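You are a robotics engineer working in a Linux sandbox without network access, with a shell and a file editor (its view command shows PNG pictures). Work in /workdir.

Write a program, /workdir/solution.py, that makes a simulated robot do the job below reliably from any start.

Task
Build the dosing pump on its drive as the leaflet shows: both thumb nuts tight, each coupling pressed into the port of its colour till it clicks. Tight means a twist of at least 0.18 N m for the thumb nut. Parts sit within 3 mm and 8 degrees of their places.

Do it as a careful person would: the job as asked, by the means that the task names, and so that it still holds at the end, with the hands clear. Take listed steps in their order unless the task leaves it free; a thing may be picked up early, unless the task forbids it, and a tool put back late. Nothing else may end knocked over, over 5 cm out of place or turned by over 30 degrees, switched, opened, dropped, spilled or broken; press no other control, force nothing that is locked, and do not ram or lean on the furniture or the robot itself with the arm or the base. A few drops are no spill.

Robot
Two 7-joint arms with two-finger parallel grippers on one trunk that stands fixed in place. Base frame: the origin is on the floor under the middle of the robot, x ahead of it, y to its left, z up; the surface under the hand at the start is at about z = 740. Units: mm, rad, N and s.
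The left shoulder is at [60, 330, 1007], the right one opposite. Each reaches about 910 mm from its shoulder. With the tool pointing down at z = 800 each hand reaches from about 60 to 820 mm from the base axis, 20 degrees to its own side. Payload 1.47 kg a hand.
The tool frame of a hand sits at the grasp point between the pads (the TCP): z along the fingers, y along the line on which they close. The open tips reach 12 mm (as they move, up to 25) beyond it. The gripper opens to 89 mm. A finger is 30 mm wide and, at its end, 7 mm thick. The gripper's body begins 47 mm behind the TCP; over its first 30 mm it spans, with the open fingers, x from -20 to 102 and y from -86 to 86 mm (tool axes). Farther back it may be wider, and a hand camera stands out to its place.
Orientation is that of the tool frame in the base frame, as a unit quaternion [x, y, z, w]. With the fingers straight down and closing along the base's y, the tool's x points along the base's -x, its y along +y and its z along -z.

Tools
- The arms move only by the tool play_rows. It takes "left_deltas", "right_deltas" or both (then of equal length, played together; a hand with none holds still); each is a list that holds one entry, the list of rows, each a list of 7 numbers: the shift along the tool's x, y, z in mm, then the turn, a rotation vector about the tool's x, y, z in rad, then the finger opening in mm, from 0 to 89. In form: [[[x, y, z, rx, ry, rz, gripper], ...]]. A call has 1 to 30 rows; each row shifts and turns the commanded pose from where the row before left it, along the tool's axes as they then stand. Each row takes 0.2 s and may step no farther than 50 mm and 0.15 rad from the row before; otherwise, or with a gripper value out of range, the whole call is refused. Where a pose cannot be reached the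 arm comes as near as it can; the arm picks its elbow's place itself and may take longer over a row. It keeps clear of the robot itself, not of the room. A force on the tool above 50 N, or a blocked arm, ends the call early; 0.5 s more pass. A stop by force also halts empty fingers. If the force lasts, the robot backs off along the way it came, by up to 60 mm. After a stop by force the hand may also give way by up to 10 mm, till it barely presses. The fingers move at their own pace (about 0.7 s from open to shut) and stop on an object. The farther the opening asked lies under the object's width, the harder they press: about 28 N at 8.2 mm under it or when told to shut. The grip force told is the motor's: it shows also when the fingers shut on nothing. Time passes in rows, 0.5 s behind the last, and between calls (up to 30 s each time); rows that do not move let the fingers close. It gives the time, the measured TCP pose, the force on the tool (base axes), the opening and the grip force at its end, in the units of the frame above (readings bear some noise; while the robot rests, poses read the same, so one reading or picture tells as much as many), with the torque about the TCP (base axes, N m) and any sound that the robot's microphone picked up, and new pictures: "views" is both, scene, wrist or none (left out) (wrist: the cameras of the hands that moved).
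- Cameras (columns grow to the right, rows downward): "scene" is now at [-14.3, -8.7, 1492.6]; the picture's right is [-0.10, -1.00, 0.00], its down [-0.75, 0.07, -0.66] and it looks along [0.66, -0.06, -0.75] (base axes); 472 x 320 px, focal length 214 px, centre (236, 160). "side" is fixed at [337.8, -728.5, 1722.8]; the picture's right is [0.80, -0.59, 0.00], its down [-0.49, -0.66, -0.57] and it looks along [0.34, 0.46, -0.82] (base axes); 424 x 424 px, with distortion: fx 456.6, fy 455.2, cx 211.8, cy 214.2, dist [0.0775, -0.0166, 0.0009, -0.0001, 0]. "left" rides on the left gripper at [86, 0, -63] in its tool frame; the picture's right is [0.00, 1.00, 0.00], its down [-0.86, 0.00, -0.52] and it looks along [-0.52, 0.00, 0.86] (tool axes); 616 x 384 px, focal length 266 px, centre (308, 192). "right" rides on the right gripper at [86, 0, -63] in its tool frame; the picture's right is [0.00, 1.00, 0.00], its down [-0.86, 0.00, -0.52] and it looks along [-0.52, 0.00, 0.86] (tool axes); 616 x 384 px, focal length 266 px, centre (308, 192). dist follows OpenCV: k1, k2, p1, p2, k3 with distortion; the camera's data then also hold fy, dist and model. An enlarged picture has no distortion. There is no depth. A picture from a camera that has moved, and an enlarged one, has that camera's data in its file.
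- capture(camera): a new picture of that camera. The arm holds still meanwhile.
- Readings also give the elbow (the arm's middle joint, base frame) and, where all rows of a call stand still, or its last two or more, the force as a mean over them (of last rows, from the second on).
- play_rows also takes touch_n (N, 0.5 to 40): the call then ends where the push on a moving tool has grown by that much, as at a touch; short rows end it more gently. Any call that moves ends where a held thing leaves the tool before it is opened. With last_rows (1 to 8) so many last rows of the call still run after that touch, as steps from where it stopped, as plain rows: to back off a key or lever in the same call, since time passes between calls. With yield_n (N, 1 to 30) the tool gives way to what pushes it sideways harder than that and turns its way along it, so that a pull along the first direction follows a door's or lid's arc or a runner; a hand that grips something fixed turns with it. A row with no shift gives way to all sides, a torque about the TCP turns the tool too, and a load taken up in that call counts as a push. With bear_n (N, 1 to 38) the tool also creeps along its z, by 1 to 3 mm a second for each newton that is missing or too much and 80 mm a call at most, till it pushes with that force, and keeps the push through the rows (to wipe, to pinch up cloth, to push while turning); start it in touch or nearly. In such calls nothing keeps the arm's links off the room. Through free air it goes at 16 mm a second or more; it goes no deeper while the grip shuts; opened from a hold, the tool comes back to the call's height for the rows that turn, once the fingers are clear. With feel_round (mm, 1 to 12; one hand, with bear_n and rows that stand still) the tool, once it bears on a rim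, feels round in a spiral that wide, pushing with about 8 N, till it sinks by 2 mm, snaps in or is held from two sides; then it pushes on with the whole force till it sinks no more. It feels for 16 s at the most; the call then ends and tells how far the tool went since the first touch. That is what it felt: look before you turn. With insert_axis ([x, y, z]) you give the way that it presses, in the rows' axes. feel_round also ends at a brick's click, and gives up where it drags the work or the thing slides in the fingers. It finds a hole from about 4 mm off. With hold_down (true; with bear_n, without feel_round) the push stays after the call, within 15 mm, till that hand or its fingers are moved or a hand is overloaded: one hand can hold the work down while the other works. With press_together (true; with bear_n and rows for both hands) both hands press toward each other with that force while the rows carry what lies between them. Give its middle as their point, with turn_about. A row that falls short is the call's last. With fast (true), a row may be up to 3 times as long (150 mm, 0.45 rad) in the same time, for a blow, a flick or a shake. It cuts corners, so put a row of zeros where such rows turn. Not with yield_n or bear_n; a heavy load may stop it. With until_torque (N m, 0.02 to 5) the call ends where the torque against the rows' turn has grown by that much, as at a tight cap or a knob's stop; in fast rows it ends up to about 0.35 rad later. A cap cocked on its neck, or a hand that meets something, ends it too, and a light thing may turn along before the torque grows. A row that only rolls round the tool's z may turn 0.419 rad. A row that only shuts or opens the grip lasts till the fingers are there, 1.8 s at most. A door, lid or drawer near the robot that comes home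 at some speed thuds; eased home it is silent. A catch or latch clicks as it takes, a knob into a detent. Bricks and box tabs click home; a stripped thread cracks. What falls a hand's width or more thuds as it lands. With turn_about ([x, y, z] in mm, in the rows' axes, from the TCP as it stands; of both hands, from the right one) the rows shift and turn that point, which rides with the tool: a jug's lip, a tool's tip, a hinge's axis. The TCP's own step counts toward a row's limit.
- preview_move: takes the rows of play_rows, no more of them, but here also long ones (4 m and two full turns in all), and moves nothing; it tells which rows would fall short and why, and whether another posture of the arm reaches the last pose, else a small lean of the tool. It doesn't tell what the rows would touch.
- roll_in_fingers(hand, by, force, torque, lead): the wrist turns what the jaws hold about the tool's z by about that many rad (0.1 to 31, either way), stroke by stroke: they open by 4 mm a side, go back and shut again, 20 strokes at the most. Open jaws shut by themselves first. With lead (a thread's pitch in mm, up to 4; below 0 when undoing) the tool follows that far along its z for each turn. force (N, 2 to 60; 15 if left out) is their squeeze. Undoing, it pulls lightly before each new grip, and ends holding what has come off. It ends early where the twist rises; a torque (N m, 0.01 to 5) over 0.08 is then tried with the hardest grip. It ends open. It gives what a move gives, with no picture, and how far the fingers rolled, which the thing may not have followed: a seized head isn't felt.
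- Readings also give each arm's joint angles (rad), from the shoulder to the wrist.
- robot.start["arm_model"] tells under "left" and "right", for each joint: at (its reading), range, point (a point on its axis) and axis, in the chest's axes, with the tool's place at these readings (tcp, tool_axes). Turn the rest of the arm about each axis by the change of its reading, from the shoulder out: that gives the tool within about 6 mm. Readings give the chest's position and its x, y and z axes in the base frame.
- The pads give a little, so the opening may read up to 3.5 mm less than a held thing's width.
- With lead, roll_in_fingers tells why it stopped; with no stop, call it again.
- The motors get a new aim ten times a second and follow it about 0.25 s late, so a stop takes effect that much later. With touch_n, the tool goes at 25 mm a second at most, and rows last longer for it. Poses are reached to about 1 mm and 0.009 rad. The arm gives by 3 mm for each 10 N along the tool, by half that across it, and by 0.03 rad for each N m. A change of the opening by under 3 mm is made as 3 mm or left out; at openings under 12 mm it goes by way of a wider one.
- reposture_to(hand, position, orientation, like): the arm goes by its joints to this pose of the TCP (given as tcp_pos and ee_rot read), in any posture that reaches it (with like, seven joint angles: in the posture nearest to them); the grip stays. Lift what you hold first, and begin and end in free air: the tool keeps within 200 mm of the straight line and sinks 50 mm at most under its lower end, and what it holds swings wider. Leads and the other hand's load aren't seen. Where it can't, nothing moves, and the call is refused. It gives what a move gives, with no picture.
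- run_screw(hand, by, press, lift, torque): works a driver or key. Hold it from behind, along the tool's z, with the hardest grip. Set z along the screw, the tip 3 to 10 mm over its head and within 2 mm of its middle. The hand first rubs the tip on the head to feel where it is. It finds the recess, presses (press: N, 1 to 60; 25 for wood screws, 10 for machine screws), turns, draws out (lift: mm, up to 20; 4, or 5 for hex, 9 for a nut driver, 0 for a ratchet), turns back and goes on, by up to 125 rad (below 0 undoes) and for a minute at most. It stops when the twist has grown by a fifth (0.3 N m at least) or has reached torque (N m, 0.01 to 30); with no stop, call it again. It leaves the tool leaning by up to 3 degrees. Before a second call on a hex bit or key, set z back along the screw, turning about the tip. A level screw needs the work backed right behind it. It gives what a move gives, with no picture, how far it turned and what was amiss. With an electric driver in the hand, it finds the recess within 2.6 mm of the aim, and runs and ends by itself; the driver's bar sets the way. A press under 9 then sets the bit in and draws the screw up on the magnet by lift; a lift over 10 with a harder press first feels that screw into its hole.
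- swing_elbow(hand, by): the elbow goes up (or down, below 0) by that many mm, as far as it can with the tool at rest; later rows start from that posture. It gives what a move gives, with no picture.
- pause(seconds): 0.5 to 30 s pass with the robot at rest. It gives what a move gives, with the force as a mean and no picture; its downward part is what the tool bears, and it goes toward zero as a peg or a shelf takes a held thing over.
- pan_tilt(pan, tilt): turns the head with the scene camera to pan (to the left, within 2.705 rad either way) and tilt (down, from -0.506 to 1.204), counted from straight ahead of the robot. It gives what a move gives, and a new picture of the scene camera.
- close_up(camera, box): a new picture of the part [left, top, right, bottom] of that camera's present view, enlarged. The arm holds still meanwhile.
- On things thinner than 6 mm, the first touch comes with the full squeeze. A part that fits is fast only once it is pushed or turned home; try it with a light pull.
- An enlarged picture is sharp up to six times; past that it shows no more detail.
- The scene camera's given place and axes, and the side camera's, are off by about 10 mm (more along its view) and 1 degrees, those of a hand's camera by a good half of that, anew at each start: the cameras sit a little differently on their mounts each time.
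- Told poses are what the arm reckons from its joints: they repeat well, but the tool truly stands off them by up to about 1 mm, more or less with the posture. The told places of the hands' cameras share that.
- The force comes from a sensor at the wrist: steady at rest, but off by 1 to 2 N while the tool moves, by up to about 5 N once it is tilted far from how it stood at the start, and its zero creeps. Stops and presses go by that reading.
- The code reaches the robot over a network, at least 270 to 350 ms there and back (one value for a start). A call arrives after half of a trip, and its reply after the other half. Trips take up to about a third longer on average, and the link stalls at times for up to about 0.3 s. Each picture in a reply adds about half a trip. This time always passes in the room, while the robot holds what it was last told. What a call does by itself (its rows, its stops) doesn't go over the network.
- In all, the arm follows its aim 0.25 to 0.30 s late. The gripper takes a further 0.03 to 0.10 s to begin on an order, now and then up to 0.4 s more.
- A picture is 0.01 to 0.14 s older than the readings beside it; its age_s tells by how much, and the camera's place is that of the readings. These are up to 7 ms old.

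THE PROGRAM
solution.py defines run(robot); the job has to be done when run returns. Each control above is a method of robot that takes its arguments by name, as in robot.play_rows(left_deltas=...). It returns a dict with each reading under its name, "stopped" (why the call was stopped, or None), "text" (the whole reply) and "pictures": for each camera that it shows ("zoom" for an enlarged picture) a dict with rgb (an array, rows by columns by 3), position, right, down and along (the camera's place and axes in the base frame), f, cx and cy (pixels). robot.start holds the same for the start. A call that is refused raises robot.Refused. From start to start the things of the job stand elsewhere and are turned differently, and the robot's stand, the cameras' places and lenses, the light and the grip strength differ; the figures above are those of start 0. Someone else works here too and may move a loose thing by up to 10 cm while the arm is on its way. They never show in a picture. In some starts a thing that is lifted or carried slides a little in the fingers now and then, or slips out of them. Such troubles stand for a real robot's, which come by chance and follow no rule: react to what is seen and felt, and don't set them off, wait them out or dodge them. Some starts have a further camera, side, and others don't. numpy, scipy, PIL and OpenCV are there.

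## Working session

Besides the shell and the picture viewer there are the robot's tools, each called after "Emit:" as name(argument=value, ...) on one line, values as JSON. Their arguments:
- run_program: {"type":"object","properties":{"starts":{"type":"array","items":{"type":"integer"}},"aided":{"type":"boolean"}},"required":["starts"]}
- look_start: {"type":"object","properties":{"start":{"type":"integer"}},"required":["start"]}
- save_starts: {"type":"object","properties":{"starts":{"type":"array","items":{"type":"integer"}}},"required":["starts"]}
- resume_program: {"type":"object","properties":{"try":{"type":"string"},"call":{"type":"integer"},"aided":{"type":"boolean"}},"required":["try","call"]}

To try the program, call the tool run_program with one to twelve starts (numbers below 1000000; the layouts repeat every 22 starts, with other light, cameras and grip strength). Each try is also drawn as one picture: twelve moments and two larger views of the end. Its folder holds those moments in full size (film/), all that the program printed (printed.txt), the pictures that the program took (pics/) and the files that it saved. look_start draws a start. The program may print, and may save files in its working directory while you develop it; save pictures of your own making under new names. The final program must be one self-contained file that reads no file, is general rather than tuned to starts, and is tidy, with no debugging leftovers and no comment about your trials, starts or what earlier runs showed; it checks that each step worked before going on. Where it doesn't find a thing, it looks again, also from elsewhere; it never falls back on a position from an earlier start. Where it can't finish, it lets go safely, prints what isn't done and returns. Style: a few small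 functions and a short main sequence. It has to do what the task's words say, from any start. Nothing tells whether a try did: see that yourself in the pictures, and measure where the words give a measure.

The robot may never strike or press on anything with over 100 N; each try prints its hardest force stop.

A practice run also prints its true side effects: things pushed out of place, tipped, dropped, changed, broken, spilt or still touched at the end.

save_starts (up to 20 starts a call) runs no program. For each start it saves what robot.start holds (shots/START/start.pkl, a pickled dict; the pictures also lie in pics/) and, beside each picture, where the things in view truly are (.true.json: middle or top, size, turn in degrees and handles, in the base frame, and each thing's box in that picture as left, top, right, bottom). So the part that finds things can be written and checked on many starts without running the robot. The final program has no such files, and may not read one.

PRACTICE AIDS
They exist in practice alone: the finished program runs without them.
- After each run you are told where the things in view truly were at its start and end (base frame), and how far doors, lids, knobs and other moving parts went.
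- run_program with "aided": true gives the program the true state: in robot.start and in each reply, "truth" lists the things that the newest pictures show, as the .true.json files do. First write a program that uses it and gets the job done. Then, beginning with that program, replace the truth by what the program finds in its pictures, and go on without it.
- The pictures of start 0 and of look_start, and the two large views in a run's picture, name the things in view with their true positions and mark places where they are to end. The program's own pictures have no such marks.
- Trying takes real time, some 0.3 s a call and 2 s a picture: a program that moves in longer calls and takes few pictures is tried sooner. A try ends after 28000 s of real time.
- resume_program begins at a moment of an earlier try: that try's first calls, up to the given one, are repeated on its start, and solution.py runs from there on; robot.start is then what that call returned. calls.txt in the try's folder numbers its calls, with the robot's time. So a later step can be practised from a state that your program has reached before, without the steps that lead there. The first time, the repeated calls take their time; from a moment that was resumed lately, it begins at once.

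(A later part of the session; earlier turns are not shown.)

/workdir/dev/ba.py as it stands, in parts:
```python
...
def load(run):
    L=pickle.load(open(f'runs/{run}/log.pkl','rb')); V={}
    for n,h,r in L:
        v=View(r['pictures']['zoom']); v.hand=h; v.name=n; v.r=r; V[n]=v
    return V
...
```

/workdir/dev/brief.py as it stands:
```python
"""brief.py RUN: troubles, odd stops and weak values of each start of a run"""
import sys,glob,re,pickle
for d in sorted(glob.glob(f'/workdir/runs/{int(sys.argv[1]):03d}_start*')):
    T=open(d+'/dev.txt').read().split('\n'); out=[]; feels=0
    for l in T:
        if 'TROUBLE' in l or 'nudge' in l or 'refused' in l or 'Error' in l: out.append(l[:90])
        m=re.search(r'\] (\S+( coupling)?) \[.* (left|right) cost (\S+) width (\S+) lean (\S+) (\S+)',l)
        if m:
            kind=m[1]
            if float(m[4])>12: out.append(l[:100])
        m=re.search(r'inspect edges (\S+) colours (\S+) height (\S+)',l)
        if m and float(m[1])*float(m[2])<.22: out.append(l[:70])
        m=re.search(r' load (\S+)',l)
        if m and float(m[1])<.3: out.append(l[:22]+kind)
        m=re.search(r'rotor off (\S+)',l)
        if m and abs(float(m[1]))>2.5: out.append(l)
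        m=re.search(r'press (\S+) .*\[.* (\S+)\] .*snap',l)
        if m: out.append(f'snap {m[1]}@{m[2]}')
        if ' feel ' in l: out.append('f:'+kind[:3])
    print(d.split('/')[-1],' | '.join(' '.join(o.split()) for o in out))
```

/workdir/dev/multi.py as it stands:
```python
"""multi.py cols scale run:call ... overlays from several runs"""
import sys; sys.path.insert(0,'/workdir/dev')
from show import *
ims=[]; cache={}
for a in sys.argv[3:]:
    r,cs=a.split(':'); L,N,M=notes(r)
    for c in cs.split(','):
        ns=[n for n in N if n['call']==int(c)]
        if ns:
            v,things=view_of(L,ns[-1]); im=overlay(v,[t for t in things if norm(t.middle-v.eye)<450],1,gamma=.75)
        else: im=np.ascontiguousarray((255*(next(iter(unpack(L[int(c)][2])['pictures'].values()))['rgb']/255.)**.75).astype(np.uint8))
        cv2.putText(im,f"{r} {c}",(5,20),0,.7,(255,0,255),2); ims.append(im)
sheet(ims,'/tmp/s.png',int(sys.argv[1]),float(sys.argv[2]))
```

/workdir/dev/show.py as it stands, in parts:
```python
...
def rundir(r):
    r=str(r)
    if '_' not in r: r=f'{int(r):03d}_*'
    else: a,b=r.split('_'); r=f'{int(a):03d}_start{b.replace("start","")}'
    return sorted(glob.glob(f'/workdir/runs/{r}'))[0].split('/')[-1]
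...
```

Emit:
run_program(starts=[20,21,22,23,24,26])

```text
start 20: the program ran to its end; ended at 1361 s after 436 calls; force stops 0; side effects: none; picture: runs/032_start20/film.png
truly, at the start (base frame, mm): pump rotor middle [538.0, 90.0, 753.0], turned 68.0 degrees; pump roller middle [400.0, 135.0, 748.0], turned 91.0 degrees; pump roller middle [762.0, 77.0, 748.0], turned 104.0 degrees; pump roller middle [535.0, 209.0, 748.0], turned 24.0 degrees; rotor plate middle [684.0, 52.0, 750.0], turned 151.0 degrees; pump housing middle [388.0, -230.0, 753.0], turned 125.0 degrees; tube cassette middle [525.0, -453.0, 752.0], turned 174.0 degrees; pump cover middle [668.0, -281.0, 750.0], turned 87.0 degrees; thumb nut middle [662.0, 322.0, 749.0], turned -155.0 degrees; thumb nut middle [604.0, 227.0, 749.0], turned -19.0 degrees; inlet coupling middle [771.0, 227.0, 748.0], turned 137.0 degrees; outlet coupling middle [804.0, 181.0, 748.0], turned 27.0 degrees; coupling holder middle [720.0, 170.0, 751.0], turned -90.0 degrees
truly, at the end (base frame, mm): pump rotor middle [610.0, -110.0, 808.0], turned 90.0 degrees; pump roller middle [626.0, -94.0, 807.0], turned 61.0 degrees; pump roller middle [626.0, -126.0, 807.0], turned -75.0 degrees; pump roller middle [594.0, -125.0, 807.0], turned -3.0 degrees; pump roller middle [594.0, -93.0, 807.0], turned 12.0 degrees; rotor plate middle [610.0, -110.0, 826.0], turned -180.0 degrees; pump housing middle [615.0, -110.0, 808.0], turned -90.0 degrees; tube cassette middle [594.0, -110.0, 807.0], turned -90.0 degrees; pump cover middle [616.0, -110.0, 832.0], turned -90.0 degrees; thumb nut middle [610.0, -168.0, 835.0], turned -147.0 degrees; thumb nut middle [610.0, -52.0, 835.0], turned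 -35.0 degrees; inlet coupling middle [550.0, -81.0, 829.0], turned -145.0 degrees; outlet coupling middle [550.0, -141.0, 828.0], turned 153.0 degrees; coupling holder middle [720.0, 170.0, 751.0], turned -90.0 degrees
roller, try 1: the roller slipped out of the fingers
inlet coupling, try 1: the inlet coupling does not sit in its place
inlet coupling, try 2: cannot find the inlet coupling
calls 437 cpu 166

start 21: the program ran to its end; ended at 1425 s after 443 calls; force stops 0; side effects: none; picture: runs/032_start21/film.png
truly, at the start (base frame, mm): pump rotor middle [689.0, -331.0, 753.0], turned -159.0 degrees; pump roller middle [602.0, 221.0, 748.0], turned -109.0 degrees; pump roller middle [421.0, -46.0, 748.0], turned 35.0 degrees; pump roller middle [715.0, -211.0, 748.0], turned 90.0 degrees; pump roller middle [482.0, 167.0, 748.0], turned -119.0 degrees; rotor plate middle [511.0, -63.0, 750.0], turned -120.0 degrees; pump housing middle [443.0, -362.0, 753.0], turned 109.0 degrees; tube cassette middle [456.0, -609.0, 752.0], turned 82.0 degrees; pump cover middle [691.0, -531.0, 750.0], turned 29.0 degrees; thumb nut middle [789.0, 133.0, 749.0], turned 55.0 degrees; thumb nut middle [553.0, 40.0, 749.0], turned 161.0 degrees; inlet coupling middle [832.0, 70.0, 748.0], turned 52.0 degrees; outlet coupling middle [684.0, 220.0, 748.0], turned -135.0 degrees; coupling holder middle [791.0, 32.0, 751.0], turned -92.0 degrees
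truly, at the end (base frame, mm): pump rotor middle [610.0, -209.0, 808.0], turned 179.0 degrees; pump roller middle [626.0, -226.0, 807.0], turned 164.0 degrees; pump roller middle [593.0, -226.0, 807.0], turned 65.0 degrees; pump roller middle [593.0, -193.0, 807.0], turned 45.0 degrees; pump roller middle [626.0, -193.0, 807.0], turned -136.0 degrees; rotor plate middle [610.0, -209.0, 826.0], turned 179.0 degrees; pump housing middle [616.0, -209.0, 808.0], turned -90.0 degrees; tube cassette middle [594.0, -209.0, 807.0], turned -90.0 degrees; pump cover middle [615.0, -209.0, 832.0], turned -90.0 degrees; thumb nut middle [610.0, -268.0, 835.0], turned 75.0 degrees; thumb nut middle [610.0, -152.0, 835.0], turned 152.0 degrees; inlet coupling middle [551.0, -179.0, 829.0], turned -131.0 degrees; outlet coupling middle [550.0, -239.0, 828.0], turned 163.0 degrees; leaflet middle [901.0, -301.0, 873.0], turned -90.0 degrees
rotor, try 1: the hand met something on its way down to the rotor
plate, try 1: the plate slipped out of the fingers
outlet coupling, try 1: the outlet coupling slipped out of the fingers
calls 444 cpu 178

start 22: the program ran to its end; ended at 1870 s after 716 calls; force stops 0; side effects: none; picture: runs/032_start22/film.png
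truly, at the start (base frame, mm): pump rotor middle [767.0, -26.0, 753.0], turned 16.0 degrees; pump roller middle [493.0, -6.0, 748.0], turned -146.0 degrees; pump roller middle [762.0, 278.0, 748.0], turned 8.0 degrees; pump roller middle [684.0, 204.0, 748.0], turned -94.0 degrees; rotor plate middle [647.0, 151.0, 750.0], turned -177.0 degrees; pump housing middle [541.0, -414.0, 753.0], turned 110.0 degrees; tube cassette middle [692.0, -618.0, 752.0], turned 88.0 degrees; pump cover middle [785.0, -371.0, 750.0], turned -88.0 degrees; thumb nut middle [556.0, -85.0, 749.0], turned 77.0 degrees; thumb nut middle [550.0, 7.0, 749.0], turned -37.0 degrees; inlet coupling middle [824.0, 126.0, 748.0], turned -76.0 degrees; outlet coupling middle [564.0, 249.0, 748.0], turned -39.0 degrees; coupling holder middle [769.0, 97.0, 751.0], turned -120.0 degrees
truly, at the end (base frame, mm): pump rotor middle [660.0, -159.0, 808.0], turned 0.0 degrees; pump roller middle [676.0, -143.0, 807.0], turned -134.0 degrees; pump roller middle [644.0, -143.0, 807.0], turned -30.0 degrees; pump roller middle [643.0, -176.0, 807.0], turned -108.0 degrees; rotor plate middle [660.0, -159.0, 826.0], turned 180.0 degrees; pump housing middle [665.0, -159.0, 808.0], turned -91.0 degrees; tube cassette middle [646.0, -159.0, 807.0], turned -91.0 degrees; pump cover middle [666.0, -159.0, 832.0], turned -90.0 degrees; thumb nut middle [660.0, -218.0, 835.0], turned 122.0 degrees; thumb nut middle [660.0, -102.0, 835.0], turned -58.0 degrees; inlet coupling middle [605.0, -125.0, 840.0], turned -106.0 degrees; outlet coupling middle [564.0, 249.0, 748.0], turned -39.0 degrees
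inlet coupling, try 1: the inlet coupling has not clicked home
inlet coupling, try 2: cannot find the inlet coupling
inlet coupling, try 3: cannot find the inlet coupling
inlet coupling, try 4: cannot find the inlet coupling
inlet coupling, try 5: cannot find the inlet coupling
inlet coupling, try 6: cannot find the inlet coupling
inlet coupling, try 7: cannot find the inlet coupling
inlet coupling, try 8: cannot find the inlet coupling
Stopped: gave up on the inlet coupling. Not done: inlet coupling, outlet coupling.
calls 717 cpu 257

start 23: the program ran to its end; ended at 1180 s after 476 calls; force stops 0; side effects: none; picture: runs/032_start23/film.png
truly, at the start (base frame, mm): pump rotor middle [366.0, 142.0, 753.0], turned -179.0 degrees; pump roller middle [516.0, 239.0, 748.0], turned 176.0 degrees; pump roller middle [775.0, -38.0, 748.0], turned 9.0 degrees; pump roller middle [754.0, -93.0, 748.0], turned 107.0 degrees; pump roller middle [374.0, -32.0, 748.0], turned 89.0 degrees; rotor plate middle [452.0, -139.0, 750.0], turned -17.0 degrees; pump housing middle [543.0, -314.0, 753.0], turned 3.0 degrees; tube cassette middle [419.0, -507.0, 752.0], turned 119.0 degrees; pump cover middle [714.0, -287.0, 750.0], turned -78.0 degrees; thumb nut middle [695.0, -68.0, 749.0], turned -59.0 degrees; thumb nut middle [481.0, -15.0, 749.0], turned -64.0 degrees; inlet coupling middle [641.0, 320.0, 748.0], turned -7.0 degrees; outlet coupling middle [609.0, 170.0, 748.0], turned 34.0 degrees
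truly, at the end (base frame, mm): pump rotor middle [511.0, 254.0, 764.0], turned 174.0 degrees; pump roller middle [514.0, 232.0, 748.0], turned 178.0 degrees; pump roller middle [594.0, -125.0, 803.0], turned 38.0 degrees; pump roller middle [596.0, -95.0, 803.0], turned 61.0 degrees; pump roller middle [631.0, -128.0, 803.0], turned 31.0 degrees; rotor plate middle [639.0, -92.0, 805.0], turned 10.0 degrees; pump housing middle [543.0, -314.0, 753.0], turned 3.0 degrees; tube cassette middle [419.0, -507.0, 752.0], turned 119.0 degrees; pump cover middle [714.0, -287.0, 750.0], turned -78.0 degrees; thumb nut middle [695.0, -68.0, 749.0], turned -59.0 degrees; thumb nut middle [481.0, -15.0, 749.0], turned -64.0 degrees; inlet coupling middle [641.0, 320.0, 748.0], turned -7.0 degrees; outlet coupling middle [609.0, 170.0, 748.0], turned 34.0 degrees; coupling holder middle [720.0, 170.0, 751.0], turned -90.0 degrees
roller, try 1: the roller is not where it was
roller, try 1: the roller is not where it was
roller, try 2: the roller does not sit in its place
plate, try 1: the plate does not sit in its place
plate, try 2: the plate is not where it was
plate, try 3: the plate is not where it was
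plate, try 4: the plate is not where it was
plate, try 5: cannot find the plate
plate, try 6: the plate is not where it was
plate, try 7: cannot find the plate
plate, try 8: the plate is not where it was
Stopped: gave up on the plate. Not done: plate, housing, cassette, cover, nut, nut, inlet coupling, outlet coupling.
calls 477 cpu 307

start 24: the program ran to its end; ended at 1101 s after 316 calls; force stops 1, the hardest at 50 N; side effects: none; picture: runs/032_start24/film.png
truly, at the start (base frame, mm): pump rotor middle [576.0, 47.0, 753.0], turned 179.0 degrees; pump roller middle [564.0, 147.0, 748.0], turned 25.0 degrees; pump roller middle [479.0, -50.0, 748.0], turned 80.0 degrees; pump roller middle [652.0, 0.0, 748.0], turned -41.0 degrees; pump roller middle [566.0, 110.0, 748.0], turned 93.0 degrees; rotor plate middle [506.0, 263.0, 750.0], turned 176.0 degrees; pump housing middle [530.0, -366.0, 753.0], turned -23.0 degrees; tube cassette middle [513.0, -543.0, 752.0], turned -80.0 degrees; pump cover middle [818.0, -450.0, 750.0], turned -179.0 degrees; thumb nut middle [437.0, 72.0, 749.0], turned -135.0 degrees; thumb nut middle [703.0, -57.0, 749.0], turned -95.0 degrees; inlet coupling middle [716.0, -234.0, 748.0], turned -26.0 degrees; outlet coupling middle [764.0, 178.0, 748.0], turned 116.0 degrees; coupling holder middle [720.0, 120.0, 751.0], turned -90.0 degrees
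truly, at the end (base frame, mm): pump rotor middle [610.0, -160.0, 808.0], turned 177.0 degrees; pump roller middle [625.0, -176.0, 807.0], turned -69.0 degrees; pump roller middle [627.0, -145.0, 807.0], turned 92.0 degrees; pump roller middle [593.0, -175.0, 807.0], turned 72.0 degrees; pump roller middle [595.0, -143.0, 807.0], turned -2.0 degrees; rotor plate middle [611.0, -159.0, 826.0], turned 177.0 degrees; pump housing middle [615.0, -159.0, 808.0], turned -90.0 degrees; tube cassette middle [596.0, -159.0, 807.0], turned -90.0 degrees; pump cover middle [616.0, -159.0, 832.0], turned -90.0 degrees; thumb nut middle [610.0, -102.0, 835.0], turned -144.0 degrees; thumb nut middle [610.0, -218.0, 835.0], turned -109.0 degrees; inlet coupling middle [552.0, -129.0, 829.0], turned 160.0 degrees; outlet coupling middle [552.0, -189.0, 829.0], turned 141.0 degrees
calls 317 cpu 135

start 26: the program ran to its end; ended at 1283 s after 375 calls; force stops 1, the hardest at 50 N; side effects: none; picture: runs/032_start26/film.png
truly, at the start (base frame, mm): pump rotor middle [477.0, -13.0, 753.0], turned 27.0 degrees; pump roller middle [819.0, 377.0, 748.0], turned 33.0 degrees; pump roller middle [496.0, 161.0, 748.0], turned -128.0 degrees; pump roller middle [748.0, 353.0, 748.0], turned -127.0 degrees; pump roller middle [773.0, 90.0, 748.0], turned -51.0 degrees; rotor plate middle [805.0, -8.0, 750.0], turned 113.0 degrees; pump housing middle [600.0, -149.0, 753.0], turned -14.0 degrees; tube cassette middle [613.0, -411.0, 752.0], turned -134.0 degrees; pump cover middle [756.0, -214.0, 750.0], turned -85.0 degrees; thumb nut middle [697.0, 327.0, 749.0], turned -168.0 degrees; thumb nut middle [676.0, 242.0, 749.0], turned 10.0 degrees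; inlet coupling middle [763.0, 131.0, 748.0], turned -106.0 degrees; outlet coupling middle [626.0, 348.0, 748.0], turned -65.0 degrees
truly, at the end (base frame, mm): pump rotor middle [660.0, -10.0, 808.0], turned 90.0 degrees; pump roller middle [676.0, -26.0, 807.0], turned -15.0 degrees; pump roller middle [675.0, 6.0, 807.0], turned -135.0 degrees; pump roller middle [644.0, 6.0, 807.0], turned -112.0 degrees; pump roller middle [643.0, -26.0, 807.0], turned -157.0 degrees; rotor plate middle [660.0, -10.0, 826.0], turned 90.0 degrees; pump housing middle [666.0, -10.0, 808.0], turned -90.0 degrees; tube cassette middle [645.0, -9.0, 807.0], turned -90.0 degrees; pump cover middle [666.0, -9.0, 832.0], turned -90.0 degrees; thumb nut middle [660.0, 48.0, 835.0], turned 173.0 degrees; thumb nut middle [660.0, -68.0, 835.0], turned -15.0 degrees; inlet coupling middle [601.0, 21.0, 829.0], turned 177.0 degrees; outlet coupling middle [601.0, -39.0, 828.0], turned -137.0 degrees; coupling holder middle [770.0, 270.0, 751.0], turned -90.0 degrees
rotor, try 1: the rotor does not go on
calls 376 cpu 143
```

```bash
cd /workdir; python3 dev/brief.py 032 | cut -c1-1500; grep -v '  find' runs/032_start23/dev.txt | cut -c1-230 | head -90
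```

```text
032_start20 f:rot | f:rol | f:rol | [107] TROUBLE the roller slipped out of the fingers | [115] inspect edges 0.13 colours 0.00 height 6.58 | [164] rotor off 4.17 | f:nut | f:inl | [305] inspect edges 0.11 colours 0.70 height 8.11 | [305] TROUBLE the inlet coupling does not sit in its place | [313] inspect edges 0.11 colours 0.85 height 5.34 | [368] TROUBLE cannot find the inlet coupling | snap -1.32@38.6 | f:out | [418] inspect edges 0.25 colours 0.72 height 7.32 | snap -0.95@37.2
032_start21 [34] TROUBLE the hand met something on its way down to the rotor | [42] inspect edges 0.03 colours 0.42 height 2.58 | f:rol | [149] TROUBLE the plate slipped out of the fingers | [157] inspect edges 0.16 colours 0.22 height 0.21 | [191] rotor off 2.81 | f:cas | [312] nudge inlet coupling [830.25 69.62 747.92] -9.40 [ 0. 88. 0.] | [325] inlet coupling [823.52 84.28 748.29] left cost 20.78 width 46.80 lean 25.00 relay | f:inl | snap -0.52@16.5 | [375] TROUBLE the outlet coupling slipped out of the fingers | [385] inspect edges 0.09 colours 0.27 height 11.89 | f:out | snap -0.65@31.4
032_start22 f:rol | f:hou | f:nut | f:inl | [291] inspect edges 0.13 colours 0.51 height 15.20 | [291] TROUBLE the inlet coupling has not clicked home | [299] inspect edges 0.10 colours 0.93 height -0.04 | [356] TROUBLE cannot find the inlet coupling | [360] inspect edges 0.12 colours 0.93 height -0.16 | [416] TROUBLE cannot find the inlet coupling | [420] inspect edges 0.12 colours 0.93 height -0.17 | [476] TROUBLE cannot find the inlet coupling | [480] inspect edges 0.11 colours 0.92 height -0.14 | [536] TROUBLE cannot find the inlet coupling | [540] inspect edges 0.10 colours 0.93 height -0.16 | [596] TROUBLE cannot find the inlet coupling | [600] inspect edges 0.12 colours 0.93 height -0.08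 | [656] TROUBLE cannot find the inlet coupling | [660] inspect edges 0.11 colours 0.92 height -0.10 | [716] TROUBLE cannot find the inlet coupling
032_start23 f:rot | [50] TROUBLE the roller is not where it was | [58] inspect edges 0.09 colours 0.00 height 19.79 | [94] inspect edges 0.22 colours 0.79 height 0.46 | [124] inspect edges 0.19 colours 0.79 height -2.53 | [126] TROUBLE the roller is not where it was | [134] inspect edges 0.07 colours 0.12 height 23.28 | [169] inspect edges 0.18 colours 0.79 height 0.07 | [169] TROUBLE the roller does not sit in its place | [188] rotor off 3.52 | [193] inspect edges 0.08 colours 0.67 height 3.47 | [193] TROUBLE the plate does not sit in its place | [201] inspect edges 0.10 colours 0.55 height -0.41 | [223] TROUBLE the plate is not where it was | [232] inspect edges 0.10 colours 0.55 height -0.29 | [255] TROUBLE the plate is not where it was | [264] inspect edges 0.10 colours 0.58 height 5.63 | [287] TROUBLE the plate is not where it was | [296] inspect edges 0.10 colours 0.55 height -0.27 | [353] TROUBLE cannot find the plate | [357] inspect edges 0.10 colours 0.55 height -0.22 | [379] TROUBLE the plate is not where it was | [388] inspect edges 0.10 colours 0.56 height 3.50 | [445] TROUBLE cannot find the plate | [449] inspect edges 0.10 colours 0.56 height 3.28 | [471] TROUBLE the plate is not where it was
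032_start24 f:rot | f:rol | f:rol | f:hou | f:nut | f:inl | snap 0.96@32.5 | f:out | snap 0.61@0.8
032_start26 f:rot | f:rot | f:rot | [62] TROUBLE the rotor does not go on | [74] inspect edges 0.03 colours 0.42 height 6.93 | f:rot | [112] inspect edges 0.23 colours 0.95 height 1.43 | f:hou | f:cas | f:cov | f:inl | snap -0.47@31.7 | f:out | snap 0.00@2.4
[8] calibrated left 0.43
[23] calibrated right 0.45
[31] rotor [365.96 143.11 754.01] right cost 0.40 width 51 lean 0.00 direct
[34]   seen 1.60 [366.61 143.2  752.99] [ 0.65  0.09 -1.02]
[36]   grip 50.80 51 [-0.4  0.   0.7]
[38]   load 0.58 [ 0.02  0.03 -0.23] [-0.14 -0.13 -0.28] [0.58 0.29 0.58 0.31 0.29 0.58 0.31]
[41]   load 0.55 [ 0.36 -0.07 -0.17] [-0.14 -0.1  -0.01] [0.55 0.37 0.55 0.47 0.29 0.54 0.27]
[41]   seat drive 0.75 [ 1.63 -0.17  0.94] [ 0.28  0.06 -0.53]
[41]   change [ 0.96  1.52 -0.6 ] [ 0.14 -0.13  0.59]
[42]   miss [-0.15  0.52 -0.28] False
[43]   lower 23.78 left 18.91 [ 0.  -0.3  0.3] True
[43]   seated 15.68 [ 0.04  0.58  0.41  1.67 -0.28  0.95 -0.23]
[44]   feel -2.13 [9.7 1.9 4.8] ['t: 126.2', "right joints allow a turn about the tool's z of: [4.014, -3.142]", 'the right tool went since the first touch: [-1.0, -1.1, -1.8]']
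[46]   away [ 0.7 -2.3  1.4] stopped in row 5 (right hand): the force on the tool changed by as much as was asked; the commanded pose now lies on the row's line, as far along as the tool got
[48]   seat drive 0.69 [-0.16 -0.01  0.12] [ 0.25  0.06 -0.03]
[48]   inspect edges 0.65 colours 0.98 height -0.02
[48] roller [514.7  239.22 747.95] right cost 1.42 width 18 lean 10.00 direct
[50]   seen -0.70 [512.89 238.13 747.97] [-1.81 -1.09  0.02]
[50] TROUBLE the roller is not where it was
[53]   away [-0.1 -0.3  0.4] None
[58]   seat drive 0.38 [0.02 0.32 0.04] [0.27 0.07 0.06]
[58]   seat rotor 0.01 [-0.15 -0.05  0.01] [ 0.   -0.   -3.34]
[58]   inspect edges 0.09 colours 0.00 height 19.79
[78] roller [373.   -31.39 747.88] right cost 1.31 width 18 lean 10.00 direct
[81]   seen 1.63 [374.74 -31.15 747.71] [ 1.75  0.24 -0.17]
[83]   grip 17.20 18 [-0.1 -0.9  0.4]
[85]   load 0.69 [ 0.74 -0.06  0.09] [-0.16  0.35 -0.  ] [0.69 0.67 0.69 0.68 0.61 0.66 0.63]
[88]   load 0.61 [ 0.37 -0.53 -0.19] [ 0.11 -0.02  0.  ] [0.59 0.61 0.59 0.56 0.6  0.59 0.56]
[88]   seat drive 0.30 [ 0.3   0.08 -0.04] [0.14 0.16 0.28]
[88]   seat rotor 0.04 [ 0.18 -0.21 -0.  ] [-0.   0.  -0.4]
[88]   change [ 0.54  0.7  -0.8 ] [0.18 0.07 0.41]
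[89]   miss [-0.23  0.03 -0.11] False
[90]   lower 27.62 left 0.21 [-0.4 -0.6  0. ] False
[90]   seated -2.88 [ 0.2   0.83  0.33  1.24 -0.3   1.29 -0.15]
[92]   away [-0.4 -0.7  0.1] None
[94]   seat drive 0.30 [0.85 0.08 0.55] [ 0.46  0.01 -0.05]
[94]   seat rotor 0.05 [ 0.07 -0.24  0.  ] [-0.    0.    3.47]
[94]   inspect edges 0.22 colours 0.79 height 0.46
[94] roller [753.02 -91.76 747.16] right cost 3.04 width 18 lean 10.00 direct
[96]   seen 1.64 [754.68 -92.38 747.35] [ 1.66 -0.62  0.18]
[98]   grip 17.90 18 [ 0.2 -0.1  1. ]
[100]   load 0.55 [-0.46 -0.06  0.21] [-0.17  0.62 -0.  ] [0.54 0.52 0.55 0.51 0.53 0.53 0.53]
[103]   load 0.56 [ 0.6  -0.1  -0.19] [ 0.02 -0.3   0.  ] [0.55 0.54 0.56 0.54 0.54 0.53 0.51]
[103]   seat drive 0.29 [-0.01 -0.28 -0.38] [ 0.44  1.01 -0.26]
[103]   seat rotor 0.20 [-0.02  0.23 -0.04] [ 0.    0.   -1.32]
[103]   change [ 0.57 -0.71  0.59] [-0.17  0.3   1.27]
[104]   miss [-0.07  0.28 -0.4 ] False
[105]   lower 27.94 left 1.06 [ 0.4 -0.3  0.3] False
[105]   seated -2.26 [ 0.4   0.48  0.08  1.85 -0.27  0.75  1.21]
[107]   away [ 0.3 -0.2  0.2] None
[109]   seat drive 0.33 [-0.21  0.18 -0.01] [0.42 0.91 0.04]
[109]   seat rotor 0.21 [-0.02  0.09 -0.04] [ 0.01 -0.   -0.23]
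[109]   inspect edges 0.35 colours 0.98 height -5.76
[109] roller [773.49 -37.63 747.34] right cost 6.12 width 18 lean 15.00 direct
[111]   seen 0.98 [775.46 -38.41 747.48] [ 1.97 -0.78  0.14]
[113]   grip 17.90 18 [ 0.6 -0.4  0.8]
[115]   load 0.51 [-0.01 -0.32 -0.1 ] [-0.25  0.56  0.  ] [0.5  0.45 0.51 0.5  0.19 0.19 0.18]
[118]   load 0.58 [-0.51  0.48  0.63] [ 0.05 -1.01  0.  ] [0.57 0.57 0.58 0.56 0.36 0.33 0.27]
[118]   seat drive 0.41 [-0.79 -0.61 -0.52] [ 0.2   0.22 -0.08]
[118]   seat rotor 0.14 [ 1.08  0.19 -0.01] [-0.    0.01  1.62]
[118]   change [-1.41  1.01  1.69] [ 0.44  1.16 -1.71]
[119]   miss [-0.22 -0.49 -0.88] False
[120]   lower 28.36 left 0.87 [ 0.7 -0.1  0.9] False
[120]   seated -2.86 [-0.19  0.41  0.53  2.09 -0.18  0.46 -0.35]
[122]   away [ 0.4 -0.4  0.8] None
[124]   seat drive 0.40 [-0.14  0.2  -0.06] [ 0.16  0.32 -0.03]
[124]   seat rotor 0.19 [ 0.7  -0.06 -0.04] [-0.01  0.    1.06]
[124]   inspect edges 0.19 colours 0.79 height -2.53
[124] roller [775.36 -37.86 748.06] right cost 4.24 width 18 lean 20.00 direct
[126]   seen -0.25 [776.46 -37.85 748.06] [ 1.1   0.01 -0.  ]
[126] TROUBLE the roller is not where it was
[129]   away [ 0.7 -0.3  0.8] None
[134]   seat drive 0.28 [1.68 0.02 0.02] [ 0.76 -0.02 -0.03]
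[134]   seat rotor 0.16 [ 0.43 -0.13 -0.12] [-0.02  0.    0.22]
[134]   inspect edges 0.07 colours 0.12 height 23.28
[154] roller [626.91 -92.37 803.57] right cost 10.19 width 18 lean 0.00 direct
[156]   seen 1.41 [628.99 -93.21 803.54] [ 2.08 -0.84 -0.03]
[158]   grip 17.70 18 [ 0.1 -0.8  0.5]
[160]   load 0.62 [ 1.    0.03 -1.09] [-0.17  0.48 -0.  ] [0.62 0.59 0.62 0.61 0.6  0.62 0.61]
[163]   load 0.59 [ 0.65 -0.09  0.1 ] [ 0.   -0.34 -0.  ] [0.59 0.58 0.58 0.54 0.58 0.58 0.56]
[163]   seat drive 0.29 [-0.05  0.13  1.14] [-0.17 -0.13 -0.01]
[163]   seat rotor 0.08 [ 0.06 -0.23 -0.03] [ 0.   -0.    0.39]
[163]   change [ 0.55  0.24 -1.21] [ 0.1   0.32 -0.27]
[164]   miss [-0.36  0.04  0.4 ] False
[165]   lower 27.10 left 0.48 [ 0.3 -0.6  0.5] False
[165]   seated -2.22 [ 0.3   0.62  0.04  1.58 -0.03  0.94  1.1 ]
[167]   away [ 0.1 -0.7  0.6] None
[169]   seat drive 0.28 [-0.04  0.06  0.57] [-0.35 -0.37 -0.12]
[169]   seat rotor 0.12 [-0.03  0.22  0.03] [-0.    0.01 -0.12]
[169]   inspect edges 0.18 colours 0.79 height 0.07
```

View /workdir/runs/032_start23/film.png

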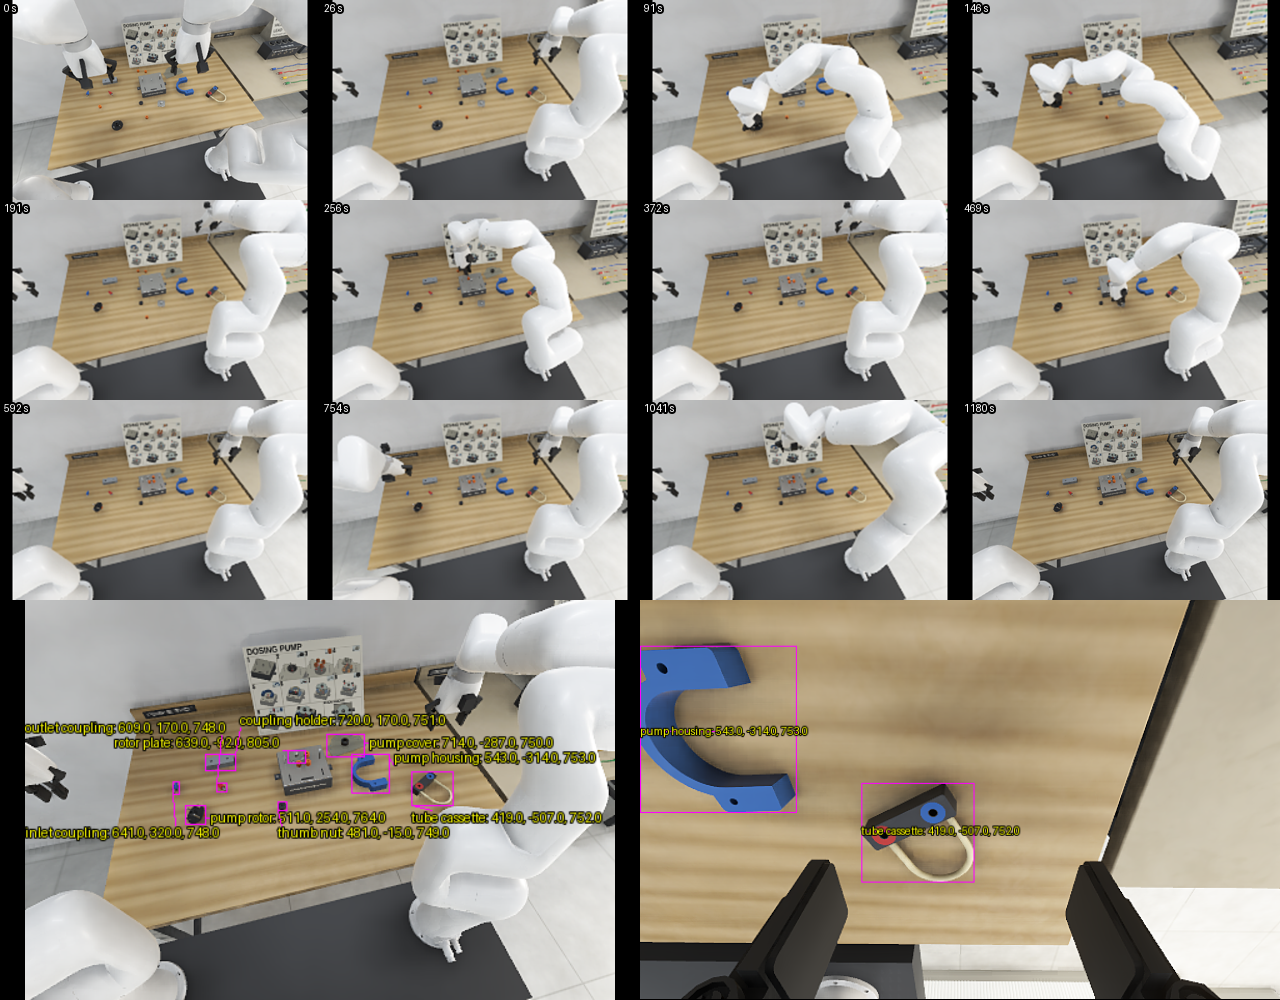

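```bash
cd /workdir; python3 dev/calls.py 032_23 42 54 | cut -c1-330; python3 dev/multi.py 3 0.8 32_23:44,46,47,48,50,51 2>&1 | tail -2; cat dev/calls.py
```

```text
42 play_rows right 2 open 42.0 {'touch_n': 3} 105.7 [611.7, -109.4, 847.1] w 50.8 g 22.9 F [-0.3, -0.3, -0.2]  []
43 play_rows right 16 open 42.0 {'touch_n': 4} 107.7 [611.5, -109.3, 842.0] w 50.8 g 23.1 F [0.0, -0.3, 0.3]  ["stopped in row 6 (right hand): the force on the tool changed by as much as was asked; the commanded pose now lies on the row's line, as far along as t"]
44 play_rows right 3 open 42.0 {'bear_n': 10, 'feel_round': 4, 'insert_axis': [-0.0040030162447755036, -0.005992539288585116, 0.9999740323297497]} 126.2 [610.3, -110.1, 824.2] w 50.8 g 23.6 F [9.7, 1.9, 4.8]  ['the right tool went since the first touch: [-1.0, -1.1, -1.8]']
45 play_rows right 3 open 56.8 {} 128.4 [610.4, -110.1, 824.3] w 56.8 g 0.1 F [-0.4, -0.5, 0.5]  []
46 play_rows right 12 open 56.8 {'touch_n': 4} 130.1 [603.5, -112.0, 825.4] w 57.3 g 0.3 F [0.7, -2.3, 1.4]  ["stopped in row 5 (right hand): the force on the tool changed by as much as was asked; the commanded pose now lies on the row's line, as far along as t"]
47 close_up right
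48 capture right
49 play_rows right 28 open 27.0 {} 146.3 [512.3, 238.1, 814.6] w 50.8 g 27.4 F [-0.2, 0.0, 0.5]  []
50 capture right
51 capture right
52 play_rows right 3 open 56.8 {} 149.1 [512.1, 238.2, 814.7] w 56.8 g 0.0 F [0.0, 0.0, 0.8]  []
53 play_rows right 12 open 56.8 {'touch_n': 4} 152.3 [512.8, 238.9, 860.2] w 56.8 g 0.0 F [-0.1, -0.3, 0.4]  []
54 play_rows right 6 open 56.8 {} 154.4 [512.9, 239.8, 910.1] w 56.8 g 0.0 F [-0.2, -0.2, 0.3]  []
                                        ~~~~^^^^^^^^^^^^^^^^^^^^^^^^^^^^^^^^^^^^^^^^^^^^^^^^^
StopIteration
import sys; sys.path.insert(0,'/workdir/dev')
from show import *
L=load(rundir(sys.argv[1])); a,b=int(sys.argv[2]),int(sys.argv[3])
for i,(n,k,r) in list(enumerate(L))[a:b+1]:
    if isinstance(r,str): print(i,n,'REFUSED',r); continue
    if n in('capture','close_up'): print(i,n,k['camera']); continue
    s=k.get('hand') or list(k)[0].split('_')[0]
    rows=k.get(s+'_deltas',[[]])[0]
    extra=[l for l in r['text'].split('\n') if not l.startswith(('left_','right_','chest','head','t:')) and 'allow a turn' not in l]
    print(i,n,s,len(rows),'open',round(rows[-1][6],1) if rows else '',{x:y for x,y in k.items() if 'deltas' not in x and x not in('hand','like','position','orientation')},r.get('t'),r.get(s+'_tcp_pos'),'w',r.get(s+'_width'),'g',r.get(s+'_grip_force'),'F',r.get(s+'_contact_force'),np.array(r.get(s+'_joint angles',0)) if len(sys.argv)>4 else '',[e[:150] for e in extra])
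```

```bash
cd /workdir/dev; cat > /tmp/q.py <<'EOF'
import sys; sys.path.insert(0,'/workdir/dev')
from show import *
L=load(rundir('32_23'))
np.set_printoptions(precision=3,suppress=True,linewidth=170)
for i in (43,44,45,46,49):
    n,k,r=L[i]
    print(i,n); print(np.array(k['right_deltas'][0])[:3]); print('\n'.join(l for l in r['text'].split('\n') if not l.startswith(('left','chest','head'))))
EOF
python3 /tmp/q.py; cat multi.py
```

```text
43 play_rows
[[-0.005 -0.008  1.487  0.    -0.     0.    42.   ]
 [-0.005 -0.008  1.487  0.    -0.    -0.    42.   ]
 [-0.005 -0.008  1.487  0.    -0.    -0.    42.   ]]
t: 107.7
right_tcp_pos: [611.5, -109.3, 842.0]
right_ee_rot: [0.924, 0.384, 0.003, 0.002]
right_contact_force: [0.0, -0.3, 0.3]
right_ft_torque: [0.05, 0.0, 0.0]
right_width: 50.8
right_grip_force: 23.1
right_joint angles: [0.04, 0.579, 0.414, 1.665, -0.279, 0.948, -0.23]
right_elbow: [260.0, -301.0, 1226.1]
right joints allow a turn about the tool's z of: [4.014, -3.142]
stopped in row 6 (right hand): the force on the tool changed by as much as was asked; the commanded pose now lies on the row's line, as far along as the tool got
44 play_rows
[[-0.  0.  0.  0.  0.  0. 42.]
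 [-0.  0.  0.  0.  0.  0. 42.]
 [-0.  0.  0.  0.  0.  0. 42.]]
t: 126.2
right_tcp_pos: [610.3, -110.1, 824.2]
right_ee_rot: [0.923, 0.384, 0.019, -0.01]
right_contact_force: [9.7, 1.9, 4.8]
right_mean force: [-0.27, -0.16, 7.26]
right_ft_torque: [0.21, -0.1, -0.02]
right_width: 50.8
right_grip_force: 23.6
right_joint angles: [0.026, 0.581, 0.408, 1.728, -0.265, 0.848, -0.246]
right_elbow: [260.9, -304.0, 1225.1]
right joints allow a turn about the tool's z of: [4.014, -3.142]
the right tool went since the first touch: [-1.0, -1.1, -1.8]
45 play_rows
[[-0.   0.   0.  -0.   0.   0.  56.8]
 [-0.   0.   0.  -0.   0.   0.  56.8]
 [-0.   0.   0.  -0.   0.   0.  56.8]]
t: 128.4
right_tcp_pos: [610.4, -110.1, 824.3]
right_ee_rot: [0.923, 0.383, 0.019, -0.01]
right_contact_force: [-0.4, -0.5, 0.5]
right_mean force: [-0.48, -0.55, 0.47]
right_ft_torque: [0.08, -0.06, -0.01]
right_width: 56.8
right_grip_force: 0.1
right_joint angles: [0.026, 0.583, 0.407, 1.728, -0.265, 0.848, -0.244]
right_elbow: [260.9, -304.0, 1225.1]
right joints allow a turn about the tool's z of: [4.014, -3.142]
46 play_rows
[[ 0.16  -0.015 -3.747 -0.    -0.    -0.    56.8  ]
 [ 0.16  -0.015 -3.747  0.     0.    -0.    56.8  ]
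 [ 0.16  -0.015 -3.747  0.     0.    -0.    56.8  ]]
t: 130.1
right_tcp_pos: [603.5, -112.0, 825.4]
right_ee_rot: [0.921, 0.388, 0.011, -0.009]
right_contact_force: [0.7, -2.3, 1.4]
right_ft_torque: [0.01, -0.06, -0.03]
right_width: 57.3
right_grip_force: 0.3
right_joint angles: [0.024, 0.567, 0.41, 1.742, -0.262, 0.866, -0.253]
right_elbow: [258.0, -304.0, 1228.0]
right joints allow a turn about the tool's z of: [4.014, -3.142]
stopped in row 5 (right hand): the force on the tool changed by as much as was asked; the commanded pose now lies on the row's line, as far along as the tool got
49 play_rows
[[-11.361 -12.777 -31.766  -0.     -0.     -0.     27.   ]
 [-12.221 -12.523  -0.233  -0.     -0.      0.     27.   ]
 [-12.229 -12.521   0.031  -0.     -0.     -0.     27.   ]]
t: 146.3
right_tcp_pos: [512.3, 238.1, 814.6]
right_ee_rot: [0.92, 0.382, 0.083, -0.031]
right_contact_force: [-0.2, 0.0, 0.5]
right_ft_torque: [-0.03, -0.01, -0.01]
right_width: 50.8
right_grip_force: 27.4
right_joint angles: [0.696, 0.986, 0.367, 1.089, -0.403, 0.955, 0.302]
right_elbow: [255.9, -141.8, 1128.0]
right joints allow a turn about the tool's z of: [3.142, -3.491]
"""multi.py cols scale run:call ... overlays from several runs"""
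import sys; sys.path.insert(0,'/workdir/dev')
from show import *
ims=[]; cache={}
for a in sys.argv[3:]:
    r,cs=a.split(':'); L,N,M=notes(r)
    for c in cs.split(','):
        ns=[n for n in N if n['call']==int(c)]
        if ns:
            v,things=view_of(L,ns[-1]); im=overlay(v,[t for t in things if norm(t.middle-v.eye)<450],1,gamma=.75)
        else: im=np.ascontiguousarray((255*(next(iter(unpack(L[int(c)][2])['pictures'].values()))['rgb']/255.)**.75).astype(np.uint8))
        cv2.putText(im,f"{r} {c}",(5,20),0,.7,(255,0,255),2); ims.append(im)
sheet(ims,'/tmp/s.png',int(sys.argv[1]),float(sys.argv[2]))
```

```bash
cd /workdir; awk '/inlet coupling \[/ {p=1} p' runs/032_start22/dev.txt | grep -v '  find' | cut -c1-260 | head -42; python3 dev/multi.py 3 0.8 32_22:270,271,276,277,290,291 2>&1 | tail -2; python3 dev/calls.py 032_22 264 292 | cut -c1-250
```

```text
[31] rotor [767.38 -25.94 752.34] left cost 2.35 width 51 lean 25.00 direct
[34]   seen 1.62 [767.04 -26.55 752.  ] [-0.34 -0.61 -0.34]
[36]   grip 50.80 51 [-0.7 -0.2  0.7]
[38]   load 0.55 [-0.24  0.35  0.77] [-0.16  0.14  0.42] [0.55 0.54 0.55 0.38 0.52 0.55 0.38]
[41]   load 0.57 [ 0.7  -0.08 -0.77] [ 0.15 -0.09 -0.02] [0.57 0.56 0.57 0.57 0.33 0.43 0.32]
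[41]   seat drive 0.71 [-0.95 -0.83  0.21] [ 0.02  0.15 -0.  ]
[41]   change [ 0.28  0.72 -0.8 ] [ 0.27 -0.09 -0.01]
[42]   miss [ 0.53  0.15 -0.15] False
[43]   lower 23.66 left 3.58 [-0.5 -0.1  1.1] True
[43]   seated 0.46 [ 0.53  0.95  0.23  1.2  -0.2   0.58 -0.03]
[45]   away [-0.7 -0.3  0.3] None
[47]   seat drive 0.71 [0.33 0.15 0.08] [ 0.01  0.11 -0.01]
[47]   inspect edges 0.61 colours 0.95 height -0.44
[47] roller [493.43  -5.13 746.92] right cost 1.29 width 18 lean 0.00 direct
[53]   seen 1.69 [492.    -6.21 746.94] [-1.42 -1.08  0.02]
[55]   grip 18.00 18 [-0.4  0.3  0.5]
[57]   load 0.66 [-0.78 -0.13  0.44] [-0.04  0.18 -0.  ] [0.65 0.64 0.66 0.64 0.64 0.65 0.64]
[60]   load 0.63 [ 0.53 -0.52 -0.69] [0.3  0.25 0.  ] [0.62 0.63 0.62 0.6  0.62 0.62 0.6 ]
[60]   seat drive 0.37 [-0.13  0.25  1.84] [ 0.53 -0.54  0.44]
[60]   seat rotor 0.53 [-0.2   0.   -0.07] [ 0.    0.02 -0.74]
[60]   change [ 0.89  0.21 -1.96] [ 0.27 -0.27  0.36]
[61]   miss [-0.42 -0.14  0.25] False
[62]   lower 27.26 left 20.36 [ 0.1  0.3 -0.1] True
[62]   seated 17.56 [ 0.12  0.76  0.25  1.32 -0.19  1.1  -0.12]
[63]   feel -1.84 [-0.2 -0.1  1.1] ['t: 159.0', "right joints allow a turn about the tool's z of: [3.491, -3.142]", 'the right tool went since the first touch: [-0.4, 0.8, -20.0]', 'stopped in row 3 (right hand): it sank and bears again, or is held from two si
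[65]   away [-0.3 -0.1  0. ] None
[67]   seat drive 0.43 [ 0.14  0.56 -0.17] [ 0.12 -0.3   0.27]
[67]   seat rotor 0.54 [-0.06  0.03 -0.13] [-0.01  0.05  0.17]
[67]   inspect edges 0.65 colours 1.00 height 0.46
[67] roller [763.15 278.1  747.94] left cost 3.41 width 18 lean 15.00 direct
[71]   seen 1.60 [762.65 277.95 748.12] [-0.5  -0.15  0.18]
[73]   grip 17.60 18 [-0.6 -0.1  0.4]
[75]   load 0.49 [ 0.31  0.55 -1.2 ] [-0.15  0.87 -0.  ] [0.48 0.42 0.49 0.49 0.45 0.35 0.29]
[79]   load 0.55 [ 0.52 -0.55 -0.26] [-0.01  0.33  0.  ] [0.54 0.54 0.54 0.54 0.55 0.53 0.52]
[79]   seat drive 0.47 [ 0.07  0.11 -1.39] [-0.39  0.42 -0.39]
[79]   seat rotor 0.46 [0.18 0.03 0.02] [ 0.03 -0.02  0.48]
[79]   change [-0.18  0.79  0.31] [-0.01 -0.52 -0.22]
[80]   miss [-0.02  0.3   0.15] False
[81]   lower 27.37 left 3.05 [-0.5  0.   1. ] True
[81]   seated 0.18 [ 0.52  0.95  0.27  1.1  -0.25  0.86  0.  ]
[83]   away [-0.5 -0.2  0.3] None
[85]   seat drive 0.54 [-0.31 -0.33 -0.26] [-0.32  0.14 -0.21]
                                        ~~~~^^^^^^^^^^^^^^^^^^^^^^^^^^^^^^^^^^^^^^^^^^^^^^^^^
StopIteration
264 capture left
265 play_rows left 2 open 7.8 {'touch_n': 3} 977.5 [581.6, -141.0, 852.2] w 16.8 g 21.2 F [-0.4, -0.5, -0.3]  []
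266 play_rows left 11 open 7.8 {'touch_n': 4} 979.8 [581.4, -141.1, 846.6] w 16.8 g 21.0 F [-0.2, -0.6, 0.6]  ["stopped in row 7 (left hand): the force on the tool changed by as much as was asked; the commanded pose now lies on the row's line, as far
267 play_rows left 3 open 7.8 {'bear_n': 14, 'feel_round': 4, 'insert_axis': [0.9647706726781353, 0.0067859154732280436, 0.2630047537429096]} 997.2 [580.7, -137.4, 843.7] w 16.8 g 21.1 F [-4.7, -6.8, 7.3]  ['the left tool went since the first touch: 
268 play_rows left 5 open 7.8 {'touch_n': 4} 998.9 [581.6, -136.9, 842.9] w 16.8 g 21.0 F [-0.4, -1.1, 0.7]  ["stopped in row 4 (left hand): the force on the tool changed by as much as was asked; the commanded pose now lies on the row's line, as far 
269 play_rows left 3 open 22.8 {} 1000.6 [581.6, -137.0, 843.0] w 22.8 g 0.0 F [-0.5, -0.7, -0.2]  []
270 play_rows left 12 open 22.8 {'touch_n': 4} 1003.8 [581.2, -137.1, 888.2] w 22.8 g 0.0 F [-0.4, -0.6, -0.2]  []
271 play_rows right 3 open 89.0 {} 1005.8 [540.0, -540.0, 930.1] w 88.8 g 0.0 F [-0.3, 0.1, 0.1]  []
272 play_rows left 30 open 22.8 {} 1012.7 [556.5, 261.0, 912.5] w 22.8 g 0.0 F [0.0, -0.1, -0.5]  []
273 play_rows left 16 open 22.8 {} 1016.7 [540.0, 539.9, 929.6] w 22.8 g 0.1 F [0.2, -0.1, -0.8]  []
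274 reposture_to left 0 open  {} 1018.0 [540.0, 539.8, 929.7] w 22.8 g 0.0 F [0.3, 0.0, -0.7]  []
275 play_rows right 24 open 89.0 {} 1023.7 [601.9, -128.8, 900.5] w 88.8 g 0.1 F [0.1, 0.4, 0.3]  []
276 close_up right
277 capture right
278 play_rows right 3 open 0.0 {} 1028.3 [601.9, -129.0, 900.5] w 0.0 g 18.7 F [0.3, 0.1, 0.2]  []
279 play_rows right 4 open 0.0 {} 1030.0 [601.0, -128.9, 898.5] w 0.0 g 18.9 F [0.1, 0.2, 0.0]  []
280 play_rows right 15 open 0.0 {'touch_n': 3} 1032.8 [601.2, -129.2, 887.8] w 0.0 g 22.1 F [0.1, 0.3, 0.9]  ["stopped in row 10 (right hand): the force on the tool changed by as much as was asked; the commanded pose now lies on the row's line, as fa
281 play_rows right 12 open 0.0 {'bear_n': 12, 'yield_n': 1} 1036.0 [603.5, -127.8, 886.0] w 0.0 g 21.8 F [1.4, 0.5, 11.3]  []
282 play_rows right 12 open 0.0 {'bear_n': 19, 'yield_n': 1} 1039.3 [605.0, -126.8, 885.3] w 0.0 g 22.0 F [-1.0, 0.3, 19.2]  []
283 play_rows right 12 open 0.0 {'bear_n': 26, 'yield_n': 1} 1042.5 [605.0, -126.3, 885.1] w 0.0 g 21.8 F [0.0, 1.0, 24.8]  []
284 play_rows right 12 open 0.0 {'bear_n': 32, 'yield_n': 1} 1045.8 [605.7, -125.6, 884.8] w 0.0 g 22.5 F [-1.8, 1.3, 32.1]  []
285 play_rows right 12 open 0.0 {'bear_n': 38, 'yield_n': 1} 1049.0 [605.9, -123.8, 884.7] w 0.0 g 22.1 F [-2.5, 1.7, 36.8]  []
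286 play_rows right 12 open 0.0 {'bear_n': 38, 'yield_n': 1} 1052.3 [605.8, -120.4, 884.0] w 0.0 g 22.1 F [-1.7, 3.2, 37.0]  []
287 play_rows right 12 open 0.0 {'bear_n': 1, 'yield_n': 1} 1055.5 [597.3, -124.6, 885.9] w 0.0 g 18.2 F [0.1, 0.2, 0.8]  []
288 play_rows right 8 open 0.0 {} 1058.0 [597.1, -125.0, 921.6] w 0.0 g 19.0 F [0.2, 0.1, -0.1]  []
289 play_rows right 3 open 89.0 {} 1060.0 [597.4, -125.2, 921.2] w 88.8 g 0.2 F [-0.2, 0.3, 0.0]  []
290 close_up right
291 capture right
292 capture right
```

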